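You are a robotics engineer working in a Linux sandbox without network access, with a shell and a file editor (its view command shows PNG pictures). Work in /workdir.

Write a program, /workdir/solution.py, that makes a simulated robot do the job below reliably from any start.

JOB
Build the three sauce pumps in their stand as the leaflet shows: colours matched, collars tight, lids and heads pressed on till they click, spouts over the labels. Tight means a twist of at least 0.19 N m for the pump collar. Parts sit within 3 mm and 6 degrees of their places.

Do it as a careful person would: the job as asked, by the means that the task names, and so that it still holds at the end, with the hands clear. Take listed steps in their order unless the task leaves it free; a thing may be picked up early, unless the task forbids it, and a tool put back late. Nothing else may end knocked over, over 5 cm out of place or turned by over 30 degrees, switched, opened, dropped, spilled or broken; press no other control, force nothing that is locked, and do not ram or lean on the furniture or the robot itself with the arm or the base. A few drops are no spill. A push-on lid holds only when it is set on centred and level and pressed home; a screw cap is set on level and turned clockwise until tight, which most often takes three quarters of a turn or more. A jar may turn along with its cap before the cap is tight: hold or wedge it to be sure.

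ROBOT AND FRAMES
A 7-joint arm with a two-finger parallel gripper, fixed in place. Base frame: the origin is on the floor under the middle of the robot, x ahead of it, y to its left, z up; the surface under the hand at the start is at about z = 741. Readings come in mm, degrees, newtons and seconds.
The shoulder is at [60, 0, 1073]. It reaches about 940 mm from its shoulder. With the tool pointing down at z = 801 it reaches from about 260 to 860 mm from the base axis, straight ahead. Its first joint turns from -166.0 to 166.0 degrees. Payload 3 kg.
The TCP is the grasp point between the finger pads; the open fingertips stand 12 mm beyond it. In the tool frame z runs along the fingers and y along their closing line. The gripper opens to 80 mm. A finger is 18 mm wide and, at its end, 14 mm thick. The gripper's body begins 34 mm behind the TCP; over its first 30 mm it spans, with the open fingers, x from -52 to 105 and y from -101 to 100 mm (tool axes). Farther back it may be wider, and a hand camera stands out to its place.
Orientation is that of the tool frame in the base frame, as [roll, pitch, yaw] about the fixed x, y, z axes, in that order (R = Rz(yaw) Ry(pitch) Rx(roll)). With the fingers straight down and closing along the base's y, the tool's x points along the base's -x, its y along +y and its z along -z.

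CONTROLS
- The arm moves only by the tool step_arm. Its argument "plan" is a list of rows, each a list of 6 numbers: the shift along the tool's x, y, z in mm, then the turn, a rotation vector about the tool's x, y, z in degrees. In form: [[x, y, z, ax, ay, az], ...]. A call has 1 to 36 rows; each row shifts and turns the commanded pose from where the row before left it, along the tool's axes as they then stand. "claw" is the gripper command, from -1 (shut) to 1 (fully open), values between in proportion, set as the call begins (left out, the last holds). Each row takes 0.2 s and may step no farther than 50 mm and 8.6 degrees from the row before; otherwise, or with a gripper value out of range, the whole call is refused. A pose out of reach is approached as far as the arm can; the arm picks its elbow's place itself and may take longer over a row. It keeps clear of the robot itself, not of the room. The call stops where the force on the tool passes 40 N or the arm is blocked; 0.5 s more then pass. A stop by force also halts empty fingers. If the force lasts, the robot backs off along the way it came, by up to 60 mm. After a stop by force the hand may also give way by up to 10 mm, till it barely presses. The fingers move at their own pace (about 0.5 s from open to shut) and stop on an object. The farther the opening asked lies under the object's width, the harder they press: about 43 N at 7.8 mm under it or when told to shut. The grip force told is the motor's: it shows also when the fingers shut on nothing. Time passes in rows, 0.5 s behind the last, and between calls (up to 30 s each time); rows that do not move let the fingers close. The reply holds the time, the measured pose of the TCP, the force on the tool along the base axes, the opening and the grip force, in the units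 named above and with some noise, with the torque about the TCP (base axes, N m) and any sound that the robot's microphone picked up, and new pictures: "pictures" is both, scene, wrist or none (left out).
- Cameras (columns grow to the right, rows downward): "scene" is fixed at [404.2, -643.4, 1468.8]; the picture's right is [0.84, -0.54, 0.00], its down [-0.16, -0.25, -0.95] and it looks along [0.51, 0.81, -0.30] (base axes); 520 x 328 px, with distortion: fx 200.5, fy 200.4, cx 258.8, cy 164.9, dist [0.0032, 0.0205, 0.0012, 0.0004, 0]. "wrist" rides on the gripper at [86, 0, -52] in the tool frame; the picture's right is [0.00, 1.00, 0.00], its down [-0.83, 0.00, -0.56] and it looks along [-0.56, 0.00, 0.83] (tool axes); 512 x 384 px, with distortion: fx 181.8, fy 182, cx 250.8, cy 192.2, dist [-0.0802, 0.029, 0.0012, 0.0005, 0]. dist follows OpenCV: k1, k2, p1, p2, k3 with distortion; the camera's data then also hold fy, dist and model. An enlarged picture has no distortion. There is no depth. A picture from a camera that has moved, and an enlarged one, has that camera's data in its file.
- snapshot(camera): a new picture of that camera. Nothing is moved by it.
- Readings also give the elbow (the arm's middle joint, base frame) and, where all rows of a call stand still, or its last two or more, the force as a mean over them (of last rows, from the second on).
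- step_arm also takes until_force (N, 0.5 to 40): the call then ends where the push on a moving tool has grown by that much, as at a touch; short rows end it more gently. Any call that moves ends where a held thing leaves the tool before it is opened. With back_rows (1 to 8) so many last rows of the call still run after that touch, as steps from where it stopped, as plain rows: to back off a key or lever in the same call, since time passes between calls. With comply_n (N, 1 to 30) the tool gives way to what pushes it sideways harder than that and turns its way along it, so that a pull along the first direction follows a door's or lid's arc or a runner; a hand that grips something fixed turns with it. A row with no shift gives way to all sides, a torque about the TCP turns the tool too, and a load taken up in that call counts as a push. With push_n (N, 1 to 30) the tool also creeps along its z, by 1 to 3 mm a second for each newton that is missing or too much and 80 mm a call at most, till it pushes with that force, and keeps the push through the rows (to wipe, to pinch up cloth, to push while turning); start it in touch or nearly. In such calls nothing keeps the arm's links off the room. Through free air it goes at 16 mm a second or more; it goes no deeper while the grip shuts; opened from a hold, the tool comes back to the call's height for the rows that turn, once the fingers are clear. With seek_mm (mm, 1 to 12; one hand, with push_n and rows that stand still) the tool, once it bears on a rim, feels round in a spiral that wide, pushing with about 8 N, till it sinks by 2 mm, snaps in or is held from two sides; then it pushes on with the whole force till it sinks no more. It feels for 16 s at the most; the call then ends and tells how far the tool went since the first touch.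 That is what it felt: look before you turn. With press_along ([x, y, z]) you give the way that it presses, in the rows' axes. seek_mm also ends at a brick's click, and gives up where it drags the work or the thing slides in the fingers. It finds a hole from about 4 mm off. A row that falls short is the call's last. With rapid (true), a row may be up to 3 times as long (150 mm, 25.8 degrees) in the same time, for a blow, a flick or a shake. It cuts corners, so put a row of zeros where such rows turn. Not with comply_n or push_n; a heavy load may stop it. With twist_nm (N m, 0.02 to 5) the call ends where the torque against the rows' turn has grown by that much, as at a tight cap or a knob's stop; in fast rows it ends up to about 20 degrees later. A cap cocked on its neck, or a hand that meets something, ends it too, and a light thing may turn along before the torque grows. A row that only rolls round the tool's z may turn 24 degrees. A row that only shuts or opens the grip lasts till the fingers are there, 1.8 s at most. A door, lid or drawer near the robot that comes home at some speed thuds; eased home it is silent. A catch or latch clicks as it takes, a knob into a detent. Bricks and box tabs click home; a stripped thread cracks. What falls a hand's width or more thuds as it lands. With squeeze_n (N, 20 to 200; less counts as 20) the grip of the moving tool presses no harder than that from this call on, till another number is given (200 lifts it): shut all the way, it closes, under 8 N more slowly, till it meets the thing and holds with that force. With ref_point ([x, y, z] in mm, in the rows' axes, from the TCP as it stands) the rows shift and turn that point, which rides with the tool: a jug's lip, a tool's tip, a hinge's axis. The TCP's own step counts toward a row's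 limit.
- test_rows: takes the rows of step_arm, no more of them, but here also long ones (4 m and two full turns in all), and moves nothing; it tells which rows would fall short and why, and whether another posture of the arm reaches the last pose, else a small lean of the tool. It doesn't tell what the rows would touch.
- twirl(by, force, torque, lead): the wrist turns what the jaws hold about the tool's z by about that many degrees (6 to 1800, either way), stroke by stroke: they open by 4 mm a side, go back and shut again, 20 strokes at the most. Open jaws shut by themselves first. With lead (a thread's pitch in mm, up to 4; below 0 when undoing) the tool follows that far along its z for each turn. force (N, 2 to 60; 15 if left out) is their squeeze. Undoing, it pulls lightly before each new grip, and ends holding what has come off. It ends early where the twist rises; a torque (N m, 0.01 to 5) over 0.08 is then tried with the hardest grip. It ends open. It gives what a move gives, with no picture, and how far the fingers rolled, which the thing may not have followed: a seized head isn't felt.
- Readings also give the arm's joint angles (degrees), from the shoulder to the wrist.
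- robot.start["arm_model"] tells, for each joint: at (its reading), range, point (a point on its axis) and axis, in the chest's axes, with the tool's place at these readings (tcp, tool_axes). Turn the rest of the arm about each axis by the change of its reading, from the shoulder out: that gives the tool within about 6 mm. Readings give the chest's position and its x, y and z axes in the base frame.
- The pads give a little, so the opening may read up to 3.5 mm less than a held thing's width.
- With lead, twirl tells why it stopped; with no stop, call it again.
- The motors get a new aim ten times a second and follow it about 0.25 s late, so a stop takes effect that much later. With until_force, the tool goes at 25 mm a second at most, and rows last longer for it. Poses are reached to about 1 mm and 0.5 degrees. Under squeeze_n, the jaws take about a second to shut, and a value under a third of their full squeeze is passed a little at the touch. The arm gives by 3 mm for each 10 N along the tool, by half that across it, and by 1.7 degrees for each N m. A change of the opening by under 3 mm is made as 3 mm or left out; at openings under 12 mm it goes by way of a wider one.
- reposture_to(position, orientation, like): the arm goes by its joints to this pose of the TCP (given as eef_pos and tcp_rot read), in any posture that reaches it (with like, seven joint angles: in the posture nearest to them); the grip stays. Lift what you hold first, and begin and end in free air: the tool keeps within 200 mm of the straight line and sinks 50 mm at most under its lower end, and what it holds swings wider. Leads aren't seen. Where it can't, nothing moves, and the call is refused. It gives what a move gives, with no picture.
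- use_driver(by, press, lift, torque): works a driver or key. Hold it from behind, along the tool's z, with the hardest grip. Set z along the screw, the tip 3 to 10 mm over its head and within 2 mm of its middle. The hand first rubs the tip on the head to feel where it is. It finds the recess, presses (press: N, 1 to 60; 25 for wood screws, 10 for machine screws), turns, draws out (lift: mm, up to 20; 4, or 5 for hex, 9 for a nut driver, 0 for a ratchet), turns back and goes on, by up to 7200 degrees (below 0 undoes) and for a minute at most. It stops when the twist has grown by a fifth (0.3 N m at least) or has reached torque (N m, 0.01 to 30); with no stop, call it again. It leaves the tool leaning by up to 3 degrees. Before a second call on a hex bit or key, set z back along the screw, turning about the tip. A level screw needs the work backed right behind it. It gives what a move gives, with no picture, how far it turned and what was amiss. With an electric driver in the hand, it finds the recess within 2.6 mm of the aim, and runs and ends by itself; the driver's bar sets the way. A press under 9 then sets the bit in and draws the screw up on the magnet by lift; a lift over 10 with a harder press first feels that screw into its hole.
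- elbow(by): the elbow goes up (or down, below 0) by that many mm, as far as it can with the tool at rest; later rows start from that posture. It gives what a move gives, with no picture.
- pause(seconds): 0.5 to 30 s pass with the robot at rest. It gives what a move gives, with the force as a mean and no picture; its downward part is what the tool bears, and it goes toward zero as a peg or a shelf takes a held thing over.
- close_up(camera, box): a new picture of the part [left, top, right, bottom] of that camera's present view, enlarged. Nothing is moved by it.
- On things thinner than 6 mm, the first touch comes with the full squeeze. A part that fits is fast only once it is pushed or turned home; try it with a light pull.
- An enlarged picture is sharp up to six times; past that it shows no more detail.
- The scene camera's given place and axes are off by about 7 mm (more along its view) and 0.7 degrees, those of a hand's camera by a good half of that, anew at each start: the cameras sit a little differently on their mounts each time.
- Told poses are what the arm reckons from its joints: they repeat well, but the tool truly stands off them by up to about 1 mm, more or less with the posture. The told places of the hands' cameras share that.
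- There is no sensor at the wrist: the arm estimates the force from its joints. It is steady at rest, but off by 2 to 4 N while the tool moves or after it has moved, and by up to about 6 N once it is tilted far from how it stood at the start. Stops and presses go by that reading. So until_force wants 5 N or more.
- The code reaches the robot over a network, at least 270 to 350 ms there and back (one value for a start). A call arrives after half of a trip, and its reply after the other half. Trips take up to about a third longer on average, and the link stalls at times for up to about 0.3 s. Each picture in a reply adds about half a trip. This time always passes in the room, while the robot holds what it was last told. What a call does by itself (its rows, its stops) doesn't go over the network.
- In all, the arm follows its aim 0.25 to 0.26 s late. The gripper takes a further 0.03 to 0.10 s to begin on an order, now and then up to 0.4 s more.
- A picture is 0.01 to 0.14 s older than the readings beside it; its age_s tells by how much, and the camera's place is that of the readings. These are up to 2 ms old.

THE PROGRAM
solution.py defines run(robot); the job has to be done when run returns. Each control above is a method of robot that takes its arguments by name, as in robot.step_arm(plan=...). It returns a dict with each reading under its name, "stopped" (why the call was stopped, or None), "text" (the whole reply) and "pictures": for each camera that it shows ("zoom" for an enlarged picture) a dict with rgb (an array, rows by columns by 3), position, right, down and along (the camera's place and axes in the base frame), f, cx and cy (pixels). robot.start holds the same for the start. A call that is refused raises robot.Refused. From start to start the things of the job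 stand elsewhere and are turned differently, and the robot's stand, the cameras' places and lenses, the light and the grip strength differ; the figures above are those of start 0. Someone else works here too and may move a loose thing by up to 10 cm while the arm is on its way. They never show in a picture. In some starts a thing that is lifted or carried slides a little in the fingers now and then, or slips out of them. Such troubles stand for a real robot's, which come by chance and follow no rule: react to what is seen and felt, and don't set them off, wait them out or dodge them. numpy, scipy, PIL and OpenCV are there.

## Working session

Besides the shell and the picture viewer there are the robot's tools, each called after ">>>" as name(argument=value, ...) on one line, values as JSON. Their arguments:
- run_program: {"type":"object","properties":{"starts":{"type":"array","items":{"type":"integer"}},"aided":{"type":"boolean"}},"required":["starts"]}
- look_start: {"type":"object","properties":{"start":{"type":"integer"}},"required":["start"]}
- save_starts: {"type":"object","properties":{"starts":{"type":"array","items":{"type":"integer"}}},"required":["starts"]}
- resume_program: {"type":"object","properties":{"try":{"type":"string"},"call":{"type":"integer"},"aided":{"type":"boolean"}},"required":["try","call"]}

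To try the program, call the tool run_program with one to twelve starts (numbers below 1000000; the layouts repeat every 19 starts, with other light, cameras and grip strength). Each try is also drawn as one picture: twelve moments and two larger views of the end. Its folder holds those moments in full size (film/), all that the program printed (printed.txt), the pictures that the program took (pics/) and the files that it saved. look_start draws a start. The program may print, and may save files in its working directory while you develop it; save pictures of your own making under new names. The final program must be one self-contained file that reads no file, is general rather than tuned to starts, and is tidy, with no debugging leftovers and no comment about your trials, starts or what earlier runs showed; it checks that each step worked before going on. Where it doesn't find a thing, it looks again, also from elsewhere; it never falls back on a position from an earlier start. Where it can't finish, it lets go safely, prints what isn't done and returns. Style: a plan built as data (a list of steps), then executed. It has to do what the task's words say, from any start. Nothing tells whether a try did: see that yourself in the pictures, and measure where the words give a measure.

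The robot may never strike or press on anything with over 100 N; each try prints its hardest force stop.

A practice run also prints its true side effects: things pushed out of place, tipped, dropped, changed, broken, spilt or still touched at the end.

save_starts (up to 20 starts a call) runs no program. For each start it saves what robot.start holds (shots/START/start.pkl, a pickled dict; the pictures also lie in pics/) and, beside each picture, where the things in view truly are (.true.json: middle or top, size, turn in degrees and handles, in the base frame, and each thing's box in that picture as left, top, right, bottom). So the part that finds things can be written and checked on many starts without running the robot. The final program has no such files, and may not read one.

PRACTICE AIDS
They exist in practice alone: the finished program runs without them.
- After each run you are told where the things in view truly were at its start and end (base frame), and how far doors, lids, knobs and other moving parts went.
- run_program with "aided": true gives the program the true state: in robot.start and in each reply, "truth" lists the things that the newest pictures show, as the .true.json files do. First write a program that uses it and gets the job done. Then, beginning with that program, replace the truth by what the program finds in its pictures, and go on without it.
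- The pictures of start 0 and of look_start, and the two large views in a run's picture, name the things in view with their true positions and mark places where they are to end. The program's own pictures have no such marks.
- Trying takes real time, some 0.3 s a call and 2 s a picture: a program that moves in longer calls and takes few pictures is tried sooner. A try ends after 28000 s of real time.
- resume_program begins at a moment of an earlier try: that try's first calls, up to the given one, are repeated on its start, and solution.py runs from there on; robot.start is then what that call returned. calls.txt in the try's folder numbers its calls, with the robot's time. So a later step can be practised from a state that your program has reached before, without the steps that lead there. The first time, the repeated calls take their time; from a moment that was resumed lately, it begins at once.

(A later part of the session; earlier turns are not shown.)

```bash
cd /workdir && cat dev/src/50_arm.py dev/src/60_plan.py
```

```text
# ---------------------------------------------------------------- the arm

DOWN = np.diag([-1.0, 1.0, -1.0, 1.0])
WRIST_RANGE = (-105, 195)
STRETCH_RANGE = (205, 711)


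class Setback(Exception):
    """Something did not go as meant; the step may be tried again."""


def aimed(point, yaw, pitch=0.0, roll=0.0):
    """The tool at a point, fingers down and camera looking toward yaw; pitch leans the fingers that way."""
    return pose(point, yaw * UP) @ pose(turn=(0, -pitch, 0)) @ pose(turn=(roll, 0, 0)) @ DOWN


def leaning(start, end):
    """The smallest turn, as a rotation vector, that takes one direction to another."""
    axis = np.cross(start, end)
    return unit(axis) * np.degrees(np.arctan2(length(axis), np.dot(start, end)))


def claw_for(gap):
    return float(gap) / 40 - 1


class Arm:
    """The robot's controls in terms of poses: aim is the commanded pose, tool the measured one, and
    grip that of the held part in the tool frame."""

    def __init__(self, robot):
        self.robot, self.lens, self.clicked = robot, Lens(), False
        self.held, self.grip = None, np.eye(4)
        self.note(robot.start)
        self.aim = self.tool
        chest = np.array(robot.start["chest axes"], float)
        self.shoulder = np.array(robot.start["chest position"]) + robot.start["arm_model"]["point"][1] @ chest
        self.wide = View(robot.snapshot(camera="wrist")["pictures"]["wrist"], self.tool, self.gap, self.lens)

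    def note(self, reply):
        self.tool = pose(reply["eef_pos"])
        self.tool[:3, :3] = Rotation.from_euler("xyz", reply["tcp_rot"], degrees=True).as_matrix()
        self.gap, self.joints = reply["finger_gap"], reply["joint angles"]
        self.force, self.torque = np.array(reply["ft_force"]), np.array(reply["ft_torque"])
        heard = " ".join(line for line in reply["text"].splitlines() if line.startswith("heard"))
        self.clicked |= "snap" in heard or "click" in heard
        if self.held:
            self.held.pose = self.tool @ self.grip
        return reply

    def view_of(self, picture):
        """The view in a picture; the camera's told place tells where the tool has come to rest."""
        self.tool = camera_of(picture) @ inverse(self.wide.told) @ self.wide.tool
        if self.held:
            self.held.pose = self.tool @ self.grip
        return View(picture, self.tool, self.gap, self.lens)

    def look(self):
        return self.view_of(self.robot.snapshot(camera="wrist")["pictures"]["wrist"])

    def close_up(self, points, margin=10):
        """An enlarged view of these points."""
        pixels = self.wide.pixels(apply(self.wide.tool @ inverse(self.tool), points))
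        size = self.wide.size
        low, high = np.clip([pixels.min(0) - margin, pixels.max(0) + margin], 0, size)
        half = size / 2 * np.clip(((high - low) / size).max(), 1 / 6, 1)
        middle = np.clip((low + high) / 2, half, size - half)
        reply = self.robot.close_up(camera="wrist", box=[*map(float, middle - half), *map(float, middle + half)])
        return self.view_of(reply["pictures"]["zoom"])

    def polar(self, tool):
        """A pose as the arm meets it: distance, bearing, height, the wrist's turn and the lean."""
        offset = tool[:3, 3] - self.shoulder
        local = pose(turn=-bearing(offset) * UP) @ tool
        lean = leaning(-UP, local[:3, 2])
        wrist = wrap(bearing(-(pose(turn=-lean) @ local)[:, 0]) - 45) + 45
        return np.array([length(offset[:2]), bearing(offset), tool[2, 3], wrist, *lean[:2]])

    def from_polar(self, distance, angle, height, wrist=0.0, lean_x=0.0, lean_y=0.0):
        point = self.shoulder * [1, 1, 0] + distance * heading(angle) + height * UP
        return pose(point, angle * UP) @ pose(turn=(lean_x, lean_y, 0)) @ aimed((0, 0, 0), wrist)

    def stretch(self, tool):
        """The distance from the shoulder to the wrist at this pose."""
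        shoulder = apply(inverse(tool), self.shoulder)
        return np.hypot(shoulder[2] + 207, length(shoulder[:2]) - 88)

    def reaches(self, tool):
        return (STRETCH_RANGE[0] <= self.stretch(tool) <= STRETCH_RANGE[1]
                and WRIST_RANGE[0] <= self.polar(tool)[3] <= WRIST_RANGE[1])

    def within_reach(self, tool):
        """This pose, shifted toward the base or away from it as far as the arm needs."""
        outward = heading(bearing(tool[:3, 3] - self.shoulder))
        for _ in range(4):
            stretch = self.stretch(tool)
            tool = pose(outward * (np.clip(stretch, STRETCH_RANGE[0] + 5, STRETCH_RANGE[1] - 2) - stretch)) @ tool
        return tool

    def send(self, rows, **options):
        for start in range(0, len(rows), 36):
            reply = self.note(self.robot.step_arm(plan=np.array(rows[start:start + 36], float).tolist(), **options))
            if reply["stopped"]:
                break
        return reply["stopped"]

    def follow(self, poses, stride=48.0, swing=8.4, **options):
        """Runs straight from pose to pose; returns why it stopped early, or None."""
        rows, here = [], self.aim
        for goal in poses:
            shift, turn = (goal - here)[:3, 3], turn_of(inverse(here) @ goal)
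            count = int(max(length(shift) / stride, length(turn) / swing)) + 1
            rows += [[*(shift / count) @ (here @ pose(turn=turn * index / count))[:3, :3], *(turn / count)]
                     for index in range(count)]
            here = goal
        stopped = self.send(np.round(rows, 5), **options)
        self.aim = self.tool if stopped else here
        return stopped

    def settle(self, trust):
        """In free air the tool stands at its aim, so the readings correct the reckoning of it."""
        error = inverse(self.aim) @ self.tool
        if length(error[:3, 3]) > 3 or length(turn_of(error)) > 1.5:
            trust = 1.0
        self.aim = self.aim @ pose(trust * error[:3, 3], trust * turn_of(error))
        return length(error[:3, 3]) + length(turn_of(error))

    def move(self, *poses, **options):
        """Moves through free air."""
        stopped = self.follow(poses, **options)
        if stopped:
            raise Setback(stopped)
        if self.settle(0.3) > 8:
            raise Setback("the arm fell short of its aim")

    def feel(self, goal, force=7.0, stride=5.0):
        """Moves slowly toward a pose and tells whether it met something on the way."""
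        way = unit((goal - self.aim)[:3, 3])
        stopped = self.follow([goal], stride=stride, until_force=force)
        if stopped and "force" not in stopped:
            raise Setback(stopped)
        if stopped:
            self.aim = pose(way * ((self.tool - goal)[:3, 3] @ way)) @ goal
        return bool(stopped)

    def creep(self, goal):
        """Comes down slowly to a pose in free air, and so reaches it exactly."""
        if not self.feel(raised(goal, 2)):
            self.settle(1.0)
            self.feel(goal)

    def bear_down(self, force):
        """Presses down on what the fingers hold with about this force, and keeps pressing."""
        for _ in range(3 * bool(force)):
            self.follow([raised(self.aim, (self.force[2] - force) / 2.4)], stride=3)

    def ease(self):
        """Takes the load off what the tool presses on."""
        for _ in range(2):
            if length((self.tool - self.aim)[:3, 3]) > 1.5:
                self.follow([self.tool], stride=5)

    def roll(self, angle):
        """Turns briskly about the tool's own axis in free air."""
        self.move(*(self.aim @ pose(turn=share * angle * UP) for share in (0.5, 1)), swing=23.5)

    def set_gap(self, gap):
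        self.send([[0] * 6], claw=claw_for(gap))

    def holds_something(self):
        return self.gap > 1.5

    def straighten(self):
        """Brings the elbow back on top once it has wandered to a side."""
        if abs(self.joints[2]) > 25:
            self.note(self.robot.elbow(by=200))


# ---------------------------------------------------------------- finding room

# For each kind of part: its width at the grip, the fingers' opening round it and the grip's height above
# its foot; the height of its foot above the table when it is held over the pump for a look, when it comes
# to the narrowest passage and when it is in; how far above its seat it may stop; what it goes onto.
Spec = namedtuple("Spec", "width opening grip hover narrows seat slack onto")
SPECS = {
    "jar": Spec(4, 28, 82, 72, 47, 6, 4, "stand"),
    "lid": Spec(31, 48, 23.5, 129, 101, 95, 3.7, "jar"),
    "barrel": Spec(31, 48, 111, 138, 67, 16, 12, "lid"),
    "plunger": Spec(12, 28, 75, 147, 129, 72, 6, "barrel"),
    "collar": Spec(41, 56, 21, 201, 134, 108, 10, "plunger"),
    "head": Spec(29, 44, 15, 192, 165.5, 155, 9, "plunger"),
}
KINDS = list(SPECS)

# A grasp lists, in the part's frame, the tool's poses and the part's own pose after them.
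# One that costs under EASY is upright and roomy.
Grasp = namedtuple("Grasp", "cost way swept")
EASY = 10.5
LEAST_ROOM = 4.0


def seat_turns(part):
    """The turns about its axis with which a part may sit in its seat."""
    return [pose(turn=angle * UP) for angle in range(0, 360, 360 if part.kind == "head" else 15)]


def lowest(tool, gap, points=np.zeros((0, 3))):
    """The height of the lowest point of the hand and of these points in it."""
    return min(tool[2, 3] + (hand_boxes(gap) * tool[2, :3]).min(1).sum(1).min(),
               apply(tool, points)[:, 2].min(initial=np.inf))


def spacing(part, at, obstacles):
    """The distance of a part in this pose from the nearest of these points."""
    return cKDTree(apply(at, part.points)).query(obstacles, distance_upper_bound=40)[0].min(initial=40)


def steep(tool):
    """Whether the hand points down steeply enough to work."""
    return tilt_of(tool) > 131


def resting(part, turn):
    """The pose of a part that is turned so and touches the table, its middle over the origin."""
    points = apply(pose(turn=turn), part.points)
    return pose((*-points.mean(0)[:2], -points[:, 2].min()), turn)


def squared(part, tool, at):
    """The pose that a part standing so takes once the pads have closed on it."""
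    grip = inverse(tool) @ at
    grip = pose(turn=leaning(grip[:3, 2], grip[:3, 2] * [1, 0, 1])) @ grip
    grip[1, 3] = np.sign(grip[1, 3]) * 34.6 * (part.kind == "jar")
    return tool @ grip


def past_spout(head, tool, yaw):
    """Holds of a head with the tool so. A spout that is in a finger's way is first swept aside by it,
    the finger high enough not to get under it."""
    spout = wrap(bearing(-head.pose[:, 1]) - yaw)
    if not 37 < abs(spout) < 143:
        yield 6 * (abs(spout) > 162) + 2 * (20 < abs(spout) < 150), [tool], head.pose
        return
    for side, swept in () if head.fallen() else ((1, 30), (-1, 150)):
        slope, slant = side / np.tan(np.radians(abs(spout))), np.sin(np.radians(abs(spout)))
        start = min(22 * slope, 37 * slope) - 4.2 / slant - 12.5
        lean = side * tool[:3, 2] @ heading(yaw)
        way = [pose(side * shift * heading(yaw) + 6 * (lean > 0.35) * UP) @ tool for shift in (start - 8 * abs(lean), 21)]
        yield 12 + 30 * max(0, lean), way + [tool], head.pose @ pose(turn=(np.sign(spout) * swept - spout) * UP)


class Planner:
    """Chooses grasps and ways that keep the hand clear of everything else."""

    def __init__(self, arm, scene):
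        self.arm, self.scene = arm, scene

    def ceiling(self):
        """A height above everything that stands on the table."""
        tops = [part.shell()[:, 2].max() for part in self.scene.others(self.arm.held, self.scene.leaflet)]
        return max([self.scene.table + 120, *tops]) + 14

    def clearance(self, tools, gap, obstacles):
        """The least distance of the hand and the arm's wrist from these points at these poses, up to 25."""
        room, boxes = 25.0, hand_boxes(gap)
        for tool in tools:
            back = inverse(tool)
            local, inward = apply(back, obstacles), heading(bearing(apply(back, self.arm.shoulder)))
            wrist = local[local[:, 2] < -130] - 88 * inward + 207 * UP
            wrist = np.maximum(np.hypot(wrist @ inward, wrist[:, 2]) - 52,
                               np.abs(wrist @ [-inward[1], inward[0], 0] - 36) - 94)
            local = local[(np.abs(local - [25, 0, -130]) < [110, 130, 170]).all(1)]
            room = min(wrist.min(initial=room), box_distance(boxes[:, 0], boxes[:, 1], local[:, None]).min(initial=room))
        return room

    def seat(self, kind, sauce):
        """Where a part of this kind belongs in this sauce's pump."""
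        return self.scene.stand.pose @ pose((RING_PITCH * (SAUCES.index(sauce) - 1), 0, SPECS[kind].seat))

    def attitudes(self, part):
        """Attitudes of the hand that close it across a part's axis, as (cost, yaw, pitch, roll), cheapest first."""
        away, axis = bearing(part.centre() - self.arm.shoulder), part.pose[:3, 2]
        wrist, pitch, roll = lattice(range(-100, 191, 10), range(-48, 49, 6), range(-42, 43, 6)).T
        yaw = away + wrist + part.fallen() * ((bearing(axis) - away + 5) % 10 - 5)
        local = Rotation.from_euler("ZYX", np.c_[yaw, -pitch, roll], degrees=True).apply(axis, inverse=True)
        skew, slant = np.abs(np.degrees([np.arcsin(local[:, 1].clip(-1, 1)), np.arctan2(local[:, 0], local[:, 2])]))
        lean = np.abs(pitch) + np.abs(roll)
        cost = np.abs(wrist) / 40 + lean + 5 * (lean > 0) + 3 * np.maximum(0, slant - 132)
        if part.kind == "jar":
            usable = (skew < 7) & (slant < 49) if part.fallen() else slant < 4
        else:
            usable, cost = (skew < 12.5) & (part.fallen() | (slant < 43)), cost + 0.7 * skew
        return sorted(np.c_[cost, yaw, pitch, roll][usable].tolist())

    def holds(self, part):
        """Ways to take a part, cheapest first: (cost, extra cost, the tool's poses, the part's pose by then)."""
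        spec, axis, back = SPECS[part.kind], part.pose[:3, 2], inverse(part.pose)
        tips = lattice([-9, 9], [-spec.opening / 2 - 14, spec.opening / 2 + 14], [12])
        for cost, yaw, pitch, roll in self.attitudes(part):
            tool = aimed(apply(part.pose, spec.grip * UP), yaw, pitch, roll)
            if part.kind == "jar":
                across = unit(np.cross(axis, np.cross(tool[:3, 1], axis)))
                for side in (side for side in (-1, 1) if side * tool[:3, 1] @ axis < 0.07):
                    yield cost, 0, [pose(36 * side * across + 7 * part.fallen() * axis) @ tool], part.pose
                continue
            floor = {"lid": 11.5, "barrel": 99}.get(part.kind, 2)
            tool = pose(axis * max(0, floor - apply(back @ tool, tips)[:, 2].min())) @ tool
            tool = raised(tool, max(0, self.scene.table + 1.5 - apply(tool, tips)[:, 2].min()))
            for hold in past_spout(part, tool, yaw) if part.kind == "head" else [(0, [tool], part.pose)]:
                yield cost, *hold

    def outlook(self, part, stage):
        """The things round a part once so many kinds of parts are in the stand."""
        kinds = KINDS[:stage]
        things = [thing for thing in self.scene.others(part) if thing.kind not in kinds or thing.pump]
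        return things + [Thing(kind, sauce, self.seat(kind, sauce)) for kind in kinds for sauce in SAUCES
                         if not self.scene.fitted(kind, sauce)]

    def grasp(self, part, seat=None, limit=np.inf, stage=0):
        """The cheapest grasp of a part under a limit, or None; with a seat, one that can put it in there."""
        obstacles = self.scene.cloud(self.outlook(part, stage), part.centre(), 360)
        opening, best = SPECS[part.kind].opening, None
        for cost, extra, way, swept in self.holds(part):
            if cost >= limit:
                break
            if not self.arm.reaches(way[0]) or lowest(way[-1], opening) < self.scene.table + 0.5:
                continue
            cost += extra + 0.5 * max(0, *(232 - self.arm.stretch(raised(way[0], lift)) for lift in (0, 50, 100)))
            needed = max(LEAST_ROOM, 20 - np.sqrt(10 * max(0, limit - cost)))
            if cost >= limit or self.clearance(way, opening, obstacles[::19]) < needed:
                continue
            end = squared(part, way[-1], swept)
            offset = inverse(end) @ way[-1]
            if seat is not None and not (steep(offset) and any(self.arm.reaches(raised(seat @ turn @ offset, 30))
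                                                               for turn in seat_turns(part))):
                continue
            above = [raised(way[-1], 50), way[0] @ pose(-50 * UP), self.vantage(way[0])]
            room, stays = self.clearance(way + above, opening, obstacles), shift_between(part.pose, end, part) < 6
            if room >= needed and all(map(self.arm.reaches, way)) and (stays or spacing(part, end, obstacles) > 4):
                limit = cost + 0.1 * max(0, 20 - room) ** 2
                best = Grasp(limit, [inverse(part.pose) @ tool for tool in way], inverse(part.pose) @ swept)
                self.room = room  #DBG
        return best

    def trouble(self, part, stage, direct=True):
        """The cost of gripping a part at a stage: so as to put it in directly, or in any way."""
        seat = self.seat(part.kind, part.sauce or SAUCES[1]) if direct else None
        grasp = part.pose is not None and self.grasp(part, seat, 80, stage)
        return grasp.cost if grasp else 200 - stage

    def gain_by_waiting(self, part):
        """How much easier a part is to grip once the others of its kind are in the stand."""
        turn = KINDS.index(part.kind)
        return self.trouble(part, turn) - self.trouble(part, turn + 1)

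    def stage_to_move(self, part):
        """The stage before which a part is best set aside, if the pumps would hem it in; else None."""
        turn = KINDS.index(part.kind)
        in_turn = self.trouble(part, turn)
        if in_turn < 20 or part.kind not in ("collar", "head"):
            return None
        cost, stage = min((self.trouble(part, stage, False) - stage, stage) for stage in range(turn + 1))
        return stage if cost < in_turn - 20 else None

    def spots(self, part, grip):
        """Poses in which a part held like this can be let go on the table, each with the pose that it then takes:
        upright ones first, then those on its side."""
        scene, hinge = self.scene, unit(grip[1, :3] * [1, 1, 0])
        places = scene.whole_table(25).reshape(-1, 3)
        distance = length((places - self.arm.shoulder)[:, :2])
        places = places[scene.on_table(places, 60) & (distance > 380) & (distance < 740)]
        room = cKDTree(scene.cloud(scene.others(part), scene.stand.centre(), 2000)[:, :2]).query(places[:, :2])[0]
        scores = (room > 50) * (np.minimum(room, 130) - 0.03 * length(places - scene.stand.centre()))
        for tilt, place in itertools.product((0, 90, -90, 106, -106), places[peaks(places, scores, 50, 20)]):
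            obstacles = scene.cloud(scene.others(part), place, 360)
            held, rest = (resting(part, angle * hinge) for angle in (tilt, np.clip(tilt, -90, 90)))
            frames = [pose(place, angle * UP) for angle in range(0, 360, 20)]
            for frame in sorted(frames, key=lambda frame: abs(self.arm.polar(frame @ held @ inverse(grip))[3])):
                tools = [raised(frame @ held @ inverse(grip), height) for height in (0, 60, 120)]
                if (steep(tools[0]) and lowest(tools[0], 60) > scene.table and all(map(self.arm.reaches, tools))
                        and spacing(part, frame @ rest, obstacles) > 15
                        and self.clearance(tools, SPECS[part.kind].opening, obstacles) > 12):
                    yield frame @ held, frame @ rest

    def free_spot(self, part, grip, seat):
        """The first of the spots from which the part can be put in with ease, else the very first."""
        held, first = part.pose, None
        for spot in itertools.islice(self.spots(part, grip), 150):
            first, part.pose = first or spot, spot[1]
            limit = EASY + 50 * part.fallen()
            easy = self.grasp(part, seat, limit) and self.grasp(part, seat, limit, len(KINDS))
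            part.pose = held
            if easy:
                return spot
        if not first:
            raise Setback(f"there is no room to put the {part} down")
        return first

    def vantage(self, tool):
        """The pose from which the hand comes in to this one, above everything."""
        rise = max(40.0, self.ceiling() - lowest(tool, 60))
        return self.arm.within_reach(tool @ pose(rise / min(tool[2, 2], -0.6) * UP))

    def deliveries(self, part, grip, seat, turns=None):
        """The turns of the seat with which a part that is held like this can be put in, the best first."""
        obstacles = self.scene.cloud([thing for thing in self.scene.others(part)
                                      if not thing.pump or length((thing.pose - seat)[:2, 3]) > 15], seat[:3, 3], 400)
        spec, options = SPECS[part.kind], []
        for turn in turns or seat_turns(part):
            tools = [raised(seat @ turn @ inverse(grip), height) for height in (0, spec.hover - spec.seat)]
            if steep(tools[0]) and all(map(self.arm.reaches, tools)):
                room, wrist = self.clearance(tools, spec.opening, obstacles), self.arm.polar(tools[0])[3]
                cost = 0.1 * max(0, 20 - room) ** 2 + abs(wrist) / 28 + abs(wrist - self.arm.polar(self.arm.aim)[3]) / 40
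                options += [(cost, turn)] * bool(room > 2)
        return [turn for _, turn in sorted(options, key=lambda option: option[0])]

    def route(self, goal):
        """Poses that lead to the goal: straight up, round the base above everything, and straight down."""
        arm, held, ceiling = self.arm, self.arm.held, self.ceiling()
        load = apply(arm.grip, held.points[::3]) if held else np.zeros((0, 3))
        start, end = arm.polar(arm.aim), arm.polar(goal)
        board = self.scene.leaflet
        obstacles = np.zeros((0, 3)) if board.pose is None else apply(board.pose, board.points[::5])
        count = int(max(length((goal - arm.aim)[:3, 3]) / 42, abs((end - start)[[1, 3]].sum()) / 7.5,
                        length(turn_of(inverse(arm.aim) @ goal)) / 7.5)) + 1
        routes = []
        for inward in (0, 60, 120, 200):
            poses = []
            for share in np.linspace(0, 1, count + 1 + inward // 30):
                place = start + share * (end - start)
                place[0] -= min(inward * abs(np.sin(np.pi * share)) ** 0.5, max(0, place[0] - 400))
                tool = arm.from_polar(*place)
                poses.append(arm.within_reach(raised(tool, max(0, ceiling - lowest(tool, arm.gap, load)))))
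            room = self.clearance(poses, arm.gap, obstacles)
            if held:
                room = min(room, *(spacing(held, tool @ arm.grip, obstacles) for tool in poses))
            routes.append((room - inward / 100, poses + [goal]))
            if room > 20:
                break
        return max(routes, key=lambda entry: entry[0])[1]
```

```bash
cd /workdir && cat dev/src/70_scout.py dev/src/80_build.py
```

```text
# ---------------------------------------------------------------- looking round

SURVEY_HEIGHT = 1000.0
FAIR, CERTAIN = 0.35, 0.8


# How far a built-in part may be off its pump: in all, and along and about the axes.
PLAY = {"barrel": (1.5, 0.7, 0.7, 0.3, 0, 0, 0), "plunger": (2, 0.5, 0.5, 0.3, 0.7, 0.7, 0),
        "collar": (3, 0.5, 0.5, 3, 0.3, 0.3, 0), "head": (4, 1, 1, 0.5, 0, 0, 6)}


def slips_of(part):
    """Ways in which a part may have moved in the fingers, the smallest first."""
    ways = itertools.product((0, 2, -2), (0, 5, -5, 10, 15, 21), (0, 10, -10, 20, -20, 32, -32),
                             (0, 8, -8) if part.kind == "head" else [0])
    return [pose((0, aside, slide), (0, swing, spin)) for aside, slide, swing, spin in sorted(ways, key=np.linalg.norm)
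            if not (aside and (slide or swing))]


class Scout:
    """Takes the camera round and keeps the scene up to date."""

    def __init__(self, arm, scene, planner):
        self.arm, self.scene, self.planner = arm, scene, planner

    def travel(self, goal, **options):
        self.arm.straighten()
        self.arm.move(*self.planner.route(goal), **options)

    def seek_stand(self):
        """Looks for the stand from here, and then ever farther to both sides."""
        arm, first = self.arm, self.arm.polar(self.arm.aim)[1]
        if self.scene.find_stand(arm.wide):
            return
        for distance, angle in itertools.product((570, 440), (0, 33, -33, -66, 66, 99, -99)):
            self.travel(arm.from_polar(distance, np.clip(first + angle, -150, 150), SURVEY_HEIGHT + 10))
            if self.scene.find_stand(arm.look()):
                return
        raise Setback("the stand is nowhere to be seen")

    def tour(self, aside=0.0):
        """Looks at the table from six places."""
        middle = bearing(self.scene.stand.centre() - self.arm.shoulder) + aside
        for distance, angle in ((390, -32), (390, 0), (390, 32), (640, 28), (640, 0), (640, -28)):
            self.travel(self.arm.from_polar(distance, middle + angle, SURVEY_HEIGHT), claw=1)
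            yield self.arm.look()

    def ring_points(self, index):
        return apply(self.scene.stand.pose, [44 * heading(angle) + (RING_PITCH * (index - 1), 0, 47)
                                             for angle in range(0, 360, 30)])

    def calibrate(self):
        """Looks at the stand from many sides, which tells how the camera sits and how high the table is."""
        arm, stand, wide, close = self.arm, self.scene.stand, [], []
        for view in self.tour():
            wide.append(view)
            close.append(arm.close_up(np.vstack([self.ring_points(0), self.ring_points(2)])))
        fit(stand, wide, (8, 8, 8, 0, 0, 2), reach=12, mount_freedom=(4, 4, 4, 0.5, 0.5, 0.5))
        distance, angle, table = arm.polar(stand.pose)[:3]
        for aside, height, wrist, lean in ((-5, 210, 0, 20), (5, 210, 0, -20), (0, 155, 0, 0), (0, 210, 180, 0)):
            self.travel(arm.from_polar(distance - 30, angle + aside, table + height, wrist, lean))
            wide.append(arm.look())
            close += [arm.close_up(self.ring_points(index)) for index in range(3)]
        fit(stand, wide, (5, 5, 5, 0, 0, 2), reach=10, mount_freedom=(4, 4, 8, 0.5, 0.5, 0.5))
        for _ in range(2):
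            support = fit(stand, close, (2, 2, 2, 0, 0, 1), reach=2, mount_freedom=(2, 2, 3, 0.5, 0.5, 0.5))
        log("calibrated", support, arm.lens.mount[:3, 3], turn_of(arm.lens.mount), stand.pose[:3, 3], bearing(stand.pose[:, 0]))  #DBG
        if support < 0.6:
            arm.lens.mount = np.eye(4)
            raise Setback("the pictures of the stand don't agree")
        self.scene.table = stand.pose[2, 3]
        return wide

    def survey(self):
        """Finds the stand, the table and everything on it."""
        scene = self.scene
        self.seek_stand()
        views = self.calibrate()
        scene.find_table_top(views)
        scene.find_leaflet(views)
        for aside in (None, 12, -12):
            missing = [thing for thing in scene.racks + scene.parts if thing.pose is None]
            if any(thing in scene.parts for thing in missing):
                views += list(self.tour(aside)) if aside else []
                scene.find(missing, views, scene.whole_table())

    def refresh(self):
        """Looks whether the loose things near the hand are still there, and follows those that have moved."""
        scene, view, moved = self.scene, self.arm.look(), []
        for thing in scene.others(scene.stand, scene.leaflet, self.arm.held):
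            others, trial = scene.others(thing), copy.copy(thing)
            if thing.pump or length((thing.centre() - view.tool[:3, 3])[:2]) > 220:
                continue
            if view.shows(thing.shell()[::4], others).mean() < 0.6:
                continue
            if match(trial, [view], free_on_table(thing), others) < FAIR:
                before = thing.pose
                if scene.find([thing], [view], scene.grid(thing.centre(), (125, 125))):
                    moved.append(thing)
                log("doubt", thing, before[:3, 3], thing.pose[:3, 3], thing.quality)  #DBG
        return moved

    def confirm(self, part):
        """Takes a close look at a loose part and tells whether it is about where it was taken to be; else it is lost."""
        view, trial = self.arm.close_up(part.shell(), 18), copy.copy(part)
        if match(trial, [view], free_on_table(part), self.scene.others(part)) > FAIR:
            part.pose = trial.pose
        else:
            part.lose()
        return part.pose is not None

    def verify(self, part, views, guesses, freedom=None):
        """Takes a close look at the best of these guesses; gives their qualities and poses."""
        trial, verdicts = copy.copy(part), []
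        for quality, trial.pose in self.scene.rate(part, views, guesses, freedom):
            known = any(length((trial.pose - other)[:3, 2:].T * [[40], [1]]).max() < 6 for _, other in verdicts)
            if quality > 0.25 and len(verdicts) < 4 and not known:
                close, others = self.arm.close_up(trial.shell(), 18), self.scene.others(part)
                fit(trial, [close, *views[-3:]], freedom or free_on_table(trial), others)
                verdicts.append((match(trial, [close], (1, 1, 0, 0, 0, 0), others, 1), trial.pose))
                log("verify", quality, verdicts[-1][0], trial.centre(), tilt_of(trial.pose))  #DBG
                if verdicts[-1][0] > CERTAIN:
                    break
        return verdicts

    def search_near(self, part, place):
        """Looks for a part round a place from three sides: upright on the table, and then lying anywhere in any way."""
        arm, scene, views, verdicts = self.arm, self.scene, [], [(0, None)]
        distance, angle = arm.polar(pose(place))[:2]
        distance, grid = np.clip(distance, 420, 690), scene.grid(place, (190, 190))
        for nearer, aside in ((0, 0), (60, 11), (60, -11)):
            self.travel(arm.from_polar(distance - nearer, angle + aside, scene.table + 230), claw=1)
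            views.append(arm.look())
            rims = roundness(views, grid, RIMS.get(part.kind, ()))
            verdicts += self.verify(part, views, scene.guesses(part, views, grid, rims, 8))
            if max(quality for quality, _ in verdicts) > CERTAIN:
                break
        else:
            spec = SPECS[part.kind]
            guesses = [raised(self.planner.seat(part.kind, sauce), height)
                       for sauce in SAUCES for height in (0, spec.narrows - spec.seat)]
            guesses += guesses_fallen(part, views, scene.space_over(part, scene.grid(place, (240, 240), 5)), 6)
            verdicts += self.verify(part, views, guesses, (6, 6, 6, 12, 12, 12))
        quality, best = max(verdicts, key=lambda entry: entry[0])
        part.pose = best if quality > 0.55 else None
        return part.pose is not None

    def search(self, part):
        """Looks for a lost part round its last known place, and then all over the table."""
        scene = self.scene
        if part.last is not None and self.search_near(part, part.last):
            return
        views, grid = list(self.tour()), scene.whole_table()
        guesses = scene.guesses(part, views, grid, roundness(views, grid, RIMS.get(part.kind, ())), 8)
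        fallen = guesses_fallen(part, views, scene.space_over(part, scene.whole_table(7)), 10)
        rated = scene.rate(part, views, guesses) + scene.rate(part, views, fallen, (6, 6, 6, 12, 12, 12))
        places = np.reshape([apply(at, part.middle) for _, at in rated], (-1, 3))
        likely = peaks(places, np.array([quality for quality, _ in rated]) - 0.15, 120, 3)
        if not any(self.search_near(part, place) for place in places[likely]):
            raise Setback(f"the {part} is nowhere to be seen")

    def measure_grip(self, view):
        """Finds how the held part sits in the fingers, which may press a lid oval; tells whether it is seen there."""
        arm, trial, rated = self.arm, copy.copy(self.arm.held), []
        squashes = (1, 0.975, 0.95, 0.93) if trial.kind == "lid" else [1]
        for slip in slips_of(trial):
            start = slip @ arm.grip
            for squash in squashes:
                shape = inverse(start) @ np.diag([1, squash, 1, 1]) @ start
                trial.pose = view.tool @ start @ shape
                quality = fit(trial, [view], (3, 2, 4, 2, 5, 8 * (trial.kind == "head")), axes=view.tool[:3, :3])
                quality *= min(1, 0.45 + coloured(trial, [view], ()))
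                grip = inverse(view.tool) @ trial.pose @ inverse(shape)
                rated.append((quality - 0.01 * min(12, shift_between(grip, arm.grip, trial)), quality, grip))
            _, quality, grip = max(rated, key=lambda entry: entry[0])
            if quality > 0.88:
                break
        log("grip", len(rated), quality, grip[:3, 3], (grip - arm.grip)[:3, 3], turn_of(grip @ inverse(arm.grip)))  #DBG
        self.last = len(rated), quality  #DBG
        if quality > SURE:
            arm.held.pose, arm.grip = view.tool @ grip, grip
        return quality > SURE

    def seated(self, part, sauce):
        """Takes a close look at a part that was put into its pump and tells whether it sits level and low enough."""
        points = part.shell()
        view = self.arm.close_up(points[points[:, 2] > points[:, 2].max() - 50], 25)
        freedom = (3, 3, 1, 0, 0, 5) if part.kind == "head" else (3, 3, 4, 2, 2, 0)
        quality = fit(part, [view], freedom, self.scene.others(part))
        height = (part.pose - self.planner.seat(part.kind, sauce))[2, 3]
        log("seat", quality, height, tilt_of(part.pose), bearing((inverse(self.scene.stand.pose) @ part.pose)[:, 0]))  #DBG
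        snap("seat", view)  #DBG
        return quality > FAIR and height < (9 if part.kind == "collar" else 2.5) and tilt_of(part.pose) < 5

    def measure_pump(self, sauce, view):
        """Fits a pump to a close view, first as a whole by its widest part; tells whether it is seen."""
        scene = self.scene
        parts = [part for part in scene.parts if part.pump == sauce]
        widest = parts[:2][-1] if parts else scene.stand
        trial = copy.copy(widest)
        quality = fit(trial, [view], (4, 4, 1, 0, 0, 0) if parts else (4, 4, 0, 0, 0, 0.3), scene.others(widest), 5)
        log("pump", widest, quality, (trial.pose - widest.pose)[:3, 3], trial.pose[2, 3] - scene.table)  #DBG
        if quality < SURE:
            return False
        rise, widest.pose = (trial.pose - widest.pose)[2, 3], trial.pose
        for part in (part for part in parts if part is not widest):
            part.pose = pose((*widest.pose[:2, 3], part.pose[2, 3] + rise), bearing(part.pose[:, 0]) * UP)
        for part in parts[2:]:
            trial, (reach, *freedom) = copy.copy(part), PLAY[part.kind]
            quality = fit(trial, [view], freedom, scene.others(part), reach)
            if quality > 0: log("pump", part, quality, (trial.pose - part.pose)[:3, 3], trial.pose[2, 3] - scene.table, tilt_of(trial.pose))  #DBG
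            if quality > SURE:
                part.pose = trial.pose
        return True


# ---------------------------------------------------------------- building

# Shifts, along and across the camera's view, that are tried where a part stops short of its seat.
NUDGES = [(0, 0), (1, 0), (-1, 0), (0, 1), (0, -1), (2, 0), (-2, 0), (1.3, 1.3), (1.3, -1.3), (-1.3, -1.3),
          (-1.3, 1.3), (3, 0), (-3, 0)]
THREAD_PITCH = 3.0
TIGHT = 0.27  # N m; the 0.19 asked for, and a margin for the noise of the readings


class Builder:
    """The actions of which the plan is made."""

    def __init__(self, robot):
        self.arm, self.scene = Arm(robot), Scene()
        self.planner = Planner(self.arm, self.scene)
        self.scout = Scout(self.arm, self.scene, self.planner)

    def approach(self, part, seat):
        """Brings the open hand close over a part, following it if it has been moved; gives the grasp."""
        arm, scout, planner = self.arm, self.scout, self.planner
        for _ in range(5):
            if part.pose is None:
                scout.search(part)
            planned, grasp = part.pose, planner.grasp(part, seat, 50 + 30 * part.fallen()) or planner.grasp(part)
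            if not grasp:
                part.lose()
                raise Setback(f"there is no room to grip the {part}")
            log("grasp", grasp.cost, planner.room, len(grasp.way), self.arm.polar(planned @ grasp.way[0]))  #DBG
            scout.travel(planner.vantage(planned @ grasp.way[0]), claw=1)
            if scout.refresh() or not scout.confirm(part) or shift_between(planned, part.pose, part) > 6:
                continue
            near = grasp.way[0] @ pose(-38 * UP)
            if grasp.cost < EASY:
                arm.move(part.pose @ near, stride=25)
            elif arm.feel(part.pose @ near):
                raise Setback(f"something is in the way to the {part}")
            if scout.confirm(part):
                arm.move(part.pose @ near, claw=claw_for(SPECS[part.kind].opening))
                return grasp
            arm.move(planner.vantage(planned @ grasp.way[0]), stride=25)
        raise Setback(f"the {part} doesn't stay in place")

    def sweep_spout(self, head, swept, through, tool):
        """Sweeps a head's spout aside with a finger and centres the hand on the head, which shifts by that."""
        arm = self.arm
        if arm.feel(through):
            raise Setback("the spout can't be swept aside")
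        along, head.pose = unit((through - tool)[:3, 3] * [1, 1, 0]), swept
        arm.move(pose(6 * along) @ tool, stride=5)
        guesses = [pose(shift * along) @ swept @ pose(turn=spin * UP) for shift in (0, 6, 12) for spin in (-8, 0, 8)]
        quality, head.pose = self.scene.rate(head, [arm.close_up(head.shell(), 30)], guesses)[0]
        log("swept", quality, (head.pose - swept)[:3, 3], turn_of(inverse(swept) @ head.pose))  #DBG
        if quality < FAIR:
            head.lose()
            raise Setback(f"the {head} has tipped")
        arm.feel(pose((head.pose - swept)[:3, 3]) @ tool)

    def pick(self, part, seat=None):
        """Takes a part up; with a seat, if possible so that it can be put in there."""
        arm, spec = self.arm, SPECS[part.kind]
        grasp = self.approach(part, seat)
        way = [part.pose @ offset for offset in grasp.way]
        if arm.feel(way[0], stride=4):
            short = (arm.aim - way[0])[2, 3]
            log("touch at pick", short)  #DBG
            if short > 3:
                raise Setback(f"a finger met something at the {part}")
            way = [raised(tool, max(short, 0) + 1.5) for tool in way]
            arm.move(way[0])
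        if len(way) > 1:
            self.sweep_spout(part, part.pose @ grasp.swept, *way[1:])
        arm.set_gap(0)
        log("closed", arm.gap, arm.force)  #DBG
        if not arm.holds_something() or abs(arm.gap - spec.width) > 4.5:
            arm.set_gap(spec.opening)
            arm.move(arm.aim @ pose(-38 * UP), stride=10)
            raise Setback(f"the fingers missed the {part}")
        arm.held, arm.grip = part, inverse(arm.tool) @ squared(part, arm.tool, part.pose)
        arm.move(raised(arm.aim, 32), stride=10)
        if not self.scout.measure_grip(arm.close_up(part.shell(), 25)):
            self.set_down(40)
            part.lose()
            raise Setback(f"the {part} sits oddly in the hand")

    def release(self):
        """Eases off, opens the fingers and draws them clear."""
        arm, part = self.arm, self.arm.held
        arm.ease()
        arm.held = None
        arm.set_gap(SPECS[part.kind].opening)
        arm.move(arm.aim @ pose(-45 * UP), stride=15)

    def set_down(self, depth):
        """Lowers the held part till it touches, by that much at the most, and lets it go."""
        self.arm.feel(raised(self.arm.aim, -depth), stride=2.5)
        self.release()

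    def set_aside(self, part, sauce):
        """Moves a part to a free spot where it can be gripped well."""
        arm = self.arm
        if not arm.held:
            self.pick(part)
        spot, rest = self.planner.free_spot(part, arm.grip, self.planner.seat(part.kind, sauce))
        log("spot", spot[:3, 3], tilt_of(spot), arm.polar(spot @ inverse(arm.grip)))  #DBG
        self.scout.travel(raised(spot, 30) @ inverse(arm.grip))
        if self.scout.measure_grip(arm.close_up(part.shell(), 25)):
            arm.move(raised(spot, 30) @ inverse(arm.grip))
        self.set_down(40)
        part.pose = rest
        if not self.scout.confirm(part):
            self.scout.search(part)

    def axis_at(self, kind, sauce, height):
        """An upright pose, turned as the stand is, on the axis of this pump's part at its top."""
        target = raised(self.planner.seat("jar", sauce), height - SPECS["jar"].seat)
        if kind != "stand":
            base = self.scene.fitted(kind, sauce)
            target[:2, 3] = apply(base.pose, 2 * base.middle * UP)[:2]
        return target

    def line_up(self, part, sauce):
        """Holds the part over its pump and measures both; gives the tool's offset from the part's goal,
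        or None where it can't be put in as it is held."""
        arm, spec, seat = self.arm, SPECS[part.kind], self.planner.seat(part.kind, sauce)
        turns = self.planner.deliveries(part, arm.grip, seat)
        if not turns:
            return None
        self.scout.travel(self.axis_at(spec.onto, sauce, spec.hover) @ turns[0] @ inverse(arm.grip))
        for _ in range(3):
            mouth = lattice([-42, 42], [-42, 42], [min(spec.hover - 25, 105)])
            view = arm.close_up(np.vstack([part.shell(), apply(self.axis_at(spec.onto, sauce, 0), mouth)]))
            if not self.scout.measure_grip(view):
                return None
            if not self.scout.measure_pump(sauce, view):
                raise Setback(f"the {spec.onto} is not where it was")
            snap("hover", view)  #DBG
            hover = self.axis_at(spec.onto, sauce, spec.hover) @ turns[0]
            if shift_between(hover, part.pose, part) < 3:
                break
            if not self.planner.deliveries(part, arm.grip, seat, turns[:1]):
                return None
            arm.move(hover @ inverse(arm.grip))
        return turns[0] @ inverse(arm.grip)

    def lower(self, goal, slack):
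        """Lowers the held part till the tool is at the goal or stops within slack above it; where it
        stops sooner, feels round for the opening."""
        arm = self.arm
        along = heading(bearing(-goal[:, 0]))
        for ahead, aside in NUDGES:
            shifted = pose(ahead * along + aside * np.cross(UP, along)) @ goal
            if length((arm.aim - shifted)[:2, 3]) > 0.1:
                arm.feel(raised(shifted, (arm.aim - shifted)[2, 3]))
            touched = arm.feel(shifted, stride=3)
            log("lower", ahead, aside, touched, (arm.tool - shifted)[:3, 3], arm.force)  #DBG
            if (arm.tool - goal)[2, 3] < slack:
                return
            arm.move(raised(arm.aim, max(0, (arm.tool - arm.aim)[2, 3]) + 3))
        raise Setback(f"the {arm.held} doesn't go in")

    def press(self, goal):
        """Presses the held part on till it clicks."""
        arm = self.arm
        for force in (22, 30, 35):
            if not arm.clicked:
                arm.ease()
                arm.feel(raised(goal, -26), force, 1.5)
                log("press", force, (arm.tool - goal)[:3, 3], arm.force, arm.clicked)  #DBG
        if not arm.clicked:
            raise Setback(f"the {arm.held} doesn't click")

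    def install(self, part, sauce):
        """Puts a part into its pump."""
        arm, spec = self.arm, SPECS[part.kind]
        if not arm.held:
            self.pick(part, self.planner.seat(part.kind, sauce))
        offset = self.line_up(part, sauce)
        if offset is None:
            self.set_aside(part, sauce)
            raise Setback(f"the {part} needs a new grip")
        arm.clicked = False
        arm.creep(self.axis_at(spec.onto, sauce, spec.narrows + 3) @ offset)
        if part.kind == "collar":
            self.lower(self.axis_at("plunger", sauce, spec.narrows - 4) @ offset, 2)
        goal = self.axis_at("barrel" if part.kind == "collar" else spec.onto, sauce, spec.seat) @ offset
        self.lower(raised(goal, -5), spec.slack + 5)
        if part.kind in ("lid", "head"):
            self.press(goal)
        self.release()
        part.pose = raised(goal @ inverse(offset), 6 * (part.kind == "collar"))
        if not self.scout.seated(part, sauce) and not arm.clicked:
            raise Setback(f"the {part} doesn't sit right")
        part.pump = sauce

    def turn(self, part, height, push, angles):
        """Grips a built-in part at this height, bears down on it and turns it clockwise by these angles;
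        gives the twist (N m) after each of them."""
        arm, twists = self.arm, []
        if arm.feel(aimed(apply(part.pose, height * UP), bearing(-arm.aim[:, 0]))):
            raise Setback(f"a finger met something at the {part}")
        arm.set_gap(0)
        try:
            arm.bear_down(push)
            if getattr(self, "wedge", 0): arm.follow([pose(self.wedge * self.scene.stand.pose[:3, 0]) @ arm.aim], stride=2)  #DBG
            log("pushed", arm.gap, arm.tool[2, 3] - self.scene.table, arm.force)  #DBG
            for angle in angles:
                lead = THREAD_PITCH * angle / 360 * (part.kind == "collar")
                stopped = arm.follow([arm.aim @ pose(lead * UP, angle * UP)], swing=23.5, twist_nm=0.5)
                twists.append(arm.torque[2])
                if stopped:
                    break
            log("turned", stopped, arm.tool[2, 3] - self.scene.table, arm.force, np.array(twists), np.mean(twists[-8:]))  #DBG
        finally:
            arm.ease()
            arm.set_gap(SPECS[part.kind].opening)
        arm.move(raised(arm.aim, 25), stride=15)
        return twists

    def hover_over(self, part, sauce, yaw):
        """Brings the open hand over a built-in part and measures its pump from there."""
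        arm, tool = self.arm, aimed(apply(part.pose, 55 * UP), yaw)
        if length((arm.aim - tool)[:2, 3]) < 6 and tilt_of(arm.aim) > 178:
            arm.roll(arm.polar(arm.aim)[3] - arm.polar(tool)[3])
            arm.straighten()
        else:
            self.scout.travel(tool, claw=claw_for(SPECS[part.kind].opening))
        if not self.scout.measure_pump(sauce, arm.close_up(np.vstack([part.shell(), self.scene.fitted("lid", sauce).shell()]))):
            raise Setback(f"the {sauce} pump is not where it was")

    def tighten(self, collar, sauce):
        """Runs a collar down, then twists it tight while bearing down hard, so that the stand holds the jar back."""
        away, lid, strokes = bearing(collar.centre() - self.arm.shoulder), self.scene.fitted("lid", sauce), 0
        for _ in range(4):
            self.hover_over(collar, sauce, away + 185)
            left = (collar.pose - lid.pose)[2, 3] - (SPECS["collar"].seat - SPECS["lid"].seat)
            strokes = int(np.clip(np.ceil((left + 0.3) / THREAD_PITCH * 4), 1, 4))
            self.turn(collar, 27, 12, [92] * min(strokes, 3))
            if strokes < 4:
                break
        for push in (27, 30, 32):
            self.hover_over(collar, sauce, away + 20)
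            self.wedge = 3.5 * (push > 27)  #DBG
            tight = np.mean(self.turn(collar, 27, push, [8] * 12)[-8:]) > TIGHT
            self.wedge = 0; tight &= push > 27  #DBG
            if tight:
                return
        raise Setback("the collar doesn't get tight")

    def aim_spout(self, head, sauce):
        """Turns a head, where needed, till its spout is over the label."""
        wanted = bearing(self.scene.stand.pose[:, 1])
        for _ in range(3):
            if abs(wrap(bearing(head.pose[:, 1]) - wanted)) < 3:
                return
            self.hover_over(head, sauce, bearing(head.pose[:, 1]))
            self.turn(head, SPECS["head"].grip, 0, [wrap(bearing(head.pose[:, 1]) - wanted)])
            head.pose = pose(head.pose[:3, 3], (wanted - 90) * UP)
            self.hover_over(head, sauce, wanted)
        raise Setback("the spout doesn't stay over its label")

    def recover(self):
        """After a setback, draws the hand up and clear."""
        arm = self.arm
        arm.ease()
        arm.aim = arm.tool
        load = apply(arm.grip, arm.held.points) if arm.held else np.zeros((0, 3))
        clear = raised(arm.aim, max(5, self.planner.ceiling() - lowest(arm.tool, arm.gap, load)))
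        arm.follow([raised(arm.aim, 5), arm.within_reach(clear)], stride=12)
        arm.settle(1.0)
        if arm.held and not arm.holds_something():
            arm.held.lose()
            arm.held = None


# ---------------------------------------------------------------- the plan

Step = namedtuple("Step", "action part sauce")
ACTIONS = {"collar": ["install", "tighten"], "head": ["install", "aim_spout"]}
TRIES = 6


def make_plan(planner):
    """The leaflet's steps in its order, each for all three pumps; a part that the pumps would hem in is moved first."""
    parts, plan = planner.scene.parts, []
    early = [(planner.stage_to_move(part), part) for part in parts]
    for stage, kind in enumerate(KINDS):
        plan += [Step("set_aside", part, part.sauce or SAUCES[1]) for when, part in early if when == stage]
        batch = sorted((part for part in parts if part.kind == kind), key=planner.gain_by_waiting)
        for part, sauce in zip(batch, SAUCES):
            plan += [Step(action, part, part.sauce or sauce) for action in ACTIONS.get(kind, ["install"])]
    return plan


def attempt(builder, action, *arguments):
    """Runs an action, again after each setback; tells whether it worked."""
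    for _ in range(TRIES):
        try:
            action(*arguments)
            return True
        except (Setback, builder.arm.robot.Refused) as setback:
            print(f"Setback: {setback}")
            builder.recover()
    return False


def run(robot):
    builder = Builder(robot)
    if not attempt(builder, builder.scout.survey):
        print("Not done: no pump is built, as the stand wasn't found.")
        return
    undone = []
    for step in make_plan(builder.planner):
        log("STEP", *step)  #DBG
        blocked = builder.arm.held or any(step.sauce == earlier.sauce for earlier in undone)
        done = not blocked and attempt(builder, getattr(builder, step.action), step.part, step.sauce)
        if builder.arm.held is step.part:
            attempt(builder, builder.set_aside, step.part, step.sauce)
        if not done and step.action != "set_aside":
            undone.append(step)
    builder.recover()
    for step in undone:
        print(f"Not done: {step.action} of the {step.sauce} {step.part.kind}")
    if not undone:
        print("The three pumps are built.")
```

```bash
cd /workdir && cat dev/src/95_dbg.py dev/fake.py dev/rep.sh dev/step.sh dev/ed.py
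```

```text
import pickle as _pk, time as _tm, traceback as _tb  #DBG
_S = dict(arm=None, scene=None, calls=0, f=None, snaps=[], truth=None)  #DBG
def _fmt(x):  #DBG
    if isinstance(x, (float, np.floating)): return f"{x:.2f}"  #DBG
    if isinstance(x, np.ndarray): return "[" + " ".join(f"{v:.2f}" if abs(v) < .995 and np.abs(x).max() < 1.5 else f"{v:.1f}" for v in x.ravel()) + "]"  #DBG
    return str(x)  #DBG
def log(*a):  #DBG
    if _S["f"]: _S["f"].write(f"{_S['calls']:4d} " + " ".join(map(_fmt, a)) + "\n"); _S["f"].flush()  #DBG
def _state():  #DBG
    sc, arm = _S["scene"], _S["arm"]  #DBG
    return dict(call=_S["calls"], tool=arm.tool, aim=arm.aim, gap=arm.gap, mount=arm.lens.mount, grey=arm.lens.grey, table=sc.table, top=sc.top, grip=arm.grip,  #DBG
                held=sc.parts.index(arm.held) if arm.held else None, things=[(None if t.pose is None else t.pose.copy(), t.pump) for t in [sc.stand, sc.leaflet, *sc.racks, *sc.parts]])  #DBG
def snap(tag, view):  #DBG
    if _S["f"]: _S["snaps"].append(dict(_state(), tag=tag, pic=view.call)); _truth()  #DBG
def _truth():  #DBG
    arm = _S["arm"]  #DBG
    for t in _S["truth"] or []:  #DBG
        if length(np.array(t["centre"][:2]) - arm.tool[:2, 3]) < 50 and "stand" not in t["name"]:  #DBG
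            log("      true", t["name"], t["centre"][:2], t["foot_top_z"], "yaw", t["yaw"], "tilt", t["tilt"])  #DBG
class _Robot:  #DBG
    def __init__(s, r): s.r, s.start, s.Refused = r, r.start, r.Refused  #DBG
    def __getattr__(s, name):  #DBG
        def call(**k):  #DBG
            _S["calls"] += 1; r = getattr(s.r, name)(**k)  #DBG
            if r.get("truth"): _S["truth"] = r["truth"]  #DBG
            std = ("clock", "eef_pos", "tcp_rot", "ft_", "finger_gap", "gripper_force", "joint", "elbow", "chest", "mean force", "stops so far")  #DBG
            ex = [l[:110] for l in r["text"].split("\n") if not l.startswith(std) and "as much as was asked" not in l]  #DBG
            if ex and name not in ("snapshot", "close_up"): log("   >", name, ex, r.get("finger_gap"))  #DBG
            if name in ("snapshot", "close_up") and _S["scene"]: _S["snaps"].append(dict(_state(), tag="raw", pic=_S["calls"], truth=r.get("truth")))  #DBG
            if "eef_pos" in r: _S["g"].write(f"{_S['calls']} {name} {len(k.get('plan', []))} { {a: b for a, b in k.items() if a != 'plan'} } {r['clock']} {r['eef_pos']} {r['tcp_rot']} F{r['ft_force']} T{r['ft_torque']} {r['finger_gap']} q{r['joint angles']}\n")  #DBG
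            return r  #DBG
        return call  #DBG
_run, _vinit, _binit, _confirm, _survey = run, View.__init__, Builder.__init__, Scout.confirm, Scout.survey  #DBG
def _v(s, *a): _vinit(s, *a); s.call = _S["calls"]  #DBG
def _b(s, r): _binit(s, r); _S["arm"], _S["scene"] = s.arm, s.scene  #DBG
def _c(s, part):  #DBG
    old = part.pose; ok = _confirm(s, part); log("confirm", ok, *((part.pose[:3, 3], (part.pose - old)[:2, 3], tilt_of(part.pose)) if ok else ())); _truth(); return ok  #DBG
def _sv(s):  #DBG
    _survey(s); log("survey", " ".join(f"{t.kind[0]}{100 * getattr(t, 'quality', 0):.0f}" for t in s.scene.racks + s.scene.parts), s.scene.leaflet.pose is not None)  #DBG
View.__init__, Builder.__init__, Scout.confirm, Scout.survey = _v, _b, _c, _sv  #DBG
def run(robot):  #DBG
    global print  #DBG
    import builtins  #DBG
    _S["f"], _S["g"] = open("log.txt", "w"), open("moves.txt", "w"); t0, c0 = _tm.time(), _tm.process_time()  #DBG
    def print(*a): builtins.print(*a); log("PRINT", *a)  #DBG
    try: _run(_Robot(robot))  #DBG
    except Exception: print(_tb.format_exc()[-900:])  #DBG
    log("END real", _tm.time() - t0, "cpu", _tm.process_time() - c0); _S["g"].close(); _pk.dump(_S["snaps"], open("snaps.pkl", "wb"))  #DBG
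# dry run: a kinematic stand-in that checks the code paths for crashes
from off import *
import os
os.chdir('/tmp'); n=int(sys.argv[1]); P=load(n) if 0 else None
st=pickle.load(open('/workdir/shots/0/start.pkl','rb'))
class R:
    Refused=ValueError
    def __init__(s):
        s.start=st; s.T=pose(st['eef_pos'])@DOWN; s.C=inverse(s.T)@camera_of(st['pictures']['wrist']); s.gap=80; s.rows=0; s.b=None
    def pic(s):
        C=s.T@s.C; return dict(st['pictures']['wrist'],position=C[:3,3],right=C[:3,0],down=C[:3,1],along=C[:3,2])
    def snapshot(s,camera): return dict(text='',pictures=dict(wrist=s.pic()))
    def close_up(s,camera,box): return dict(text='',pictures=dict(zoom=s.pic()))
    def step_arm(s,plan,claw=None,until_force=0,**k):
        assert 1<=len(plan)<=36
        for r in plan:
            assert length(r[:3])<=50 and (length(r[3:])<=8.6 or (abs(r[5])<=24 and length(r[3:5])<1e-9 and length(r[:2])<1e-9)),r
            s.T=s.T@pose(r[:3],r[3:]); s.rows+=1
            a=sol._S['arm']
            if not a.reaches(s.T): sol.log('UNREACH',a.polar(s.T),a.stretch(s.T))
        if claw is not None: s.gap=40*(claw+1) if claw>-1 else s.w
        return dict(st,eef_pos=s.T[:3,3].round(1),tcp_rot=Rotation.from_matrix(s.T[:3,:3]).as_euler('xyz',degrees=True).round(1),finger_gap=s.gap,ft_torque=[0,0,.4],ft_force=[0,0,20],text='heard: snap'*(until_force==22))
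r=R()
def survey(s):
    sc=scene(n); s.scene.table,s.scene.top=sc.table,sc.top
    for a,b in zip([s.scene.stand,s.scene.leaflet,*s.scene.racks,*s.scene.parts],[sc.stand,sc.leaflet,*sc.racks,*sc.parts]): a.pose=b.pose
sol.Scout.survey=survey; sol.fit=lambda *a,**k:.9; sol.match=lambda *a,**k:.9
pk=sol.Builder.pick
def pick(s,part,seat=None): r.w=SPECS[part.kind].width; return pk(s,part,seat)
sol.Builder.pick=pick
sol.run(r); print(r.rows,sol._S['calls'])
# summary of the setbacks in a run
for d in /workdir/runs/$1_*; do echo "== $(basename $d) $(tail -1 $d/log.txt)"; awk '/STEP/{s=$3" "$4" "$5} /PRINT|doubt|touch at/||(/   >/&&!/snap|force on the tool|elbow/){print "  [" s "]" $0}' $d/log.txt | cut -c1-${2:-170} | head -${3:-12}; done
# step.sh RUN "pattern" : the log of matching steps
awk -v p="$2" '/STEP/{f=($0~p)} f' /workdir/runs/$1/log.txt | grep -Ev "${3:-NOTHING}" | cut -c1-${4:-150}
import glob
def sub(old,new,count=1):
    hits=[f for f in sorted(glob.glob('/workdir/dev/src/*.py')) if old in open(f).read()]
    assert len(hits)==1,(len(hits),old[:80]); s=open(hits[0]).read(); assert s.count(old)==count,(s.count(old),old[:80])
    open(hits[0],'w').write(s.replace(old,new))
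def between(a,b,new):
    hits=[f for f in sorted(glob.glob('/workdir/dev/src/*.py')) if a in open(f).read()]
    assert len(hits)==1,(len(hits),a); s=open(hits[0]).read(); assert s.count(a)==1; i=s.index(a); j=s.index(b,i+1) if b else len(s)
    open(hits[0],'w').write(s[:i]+new+s[j:])
```

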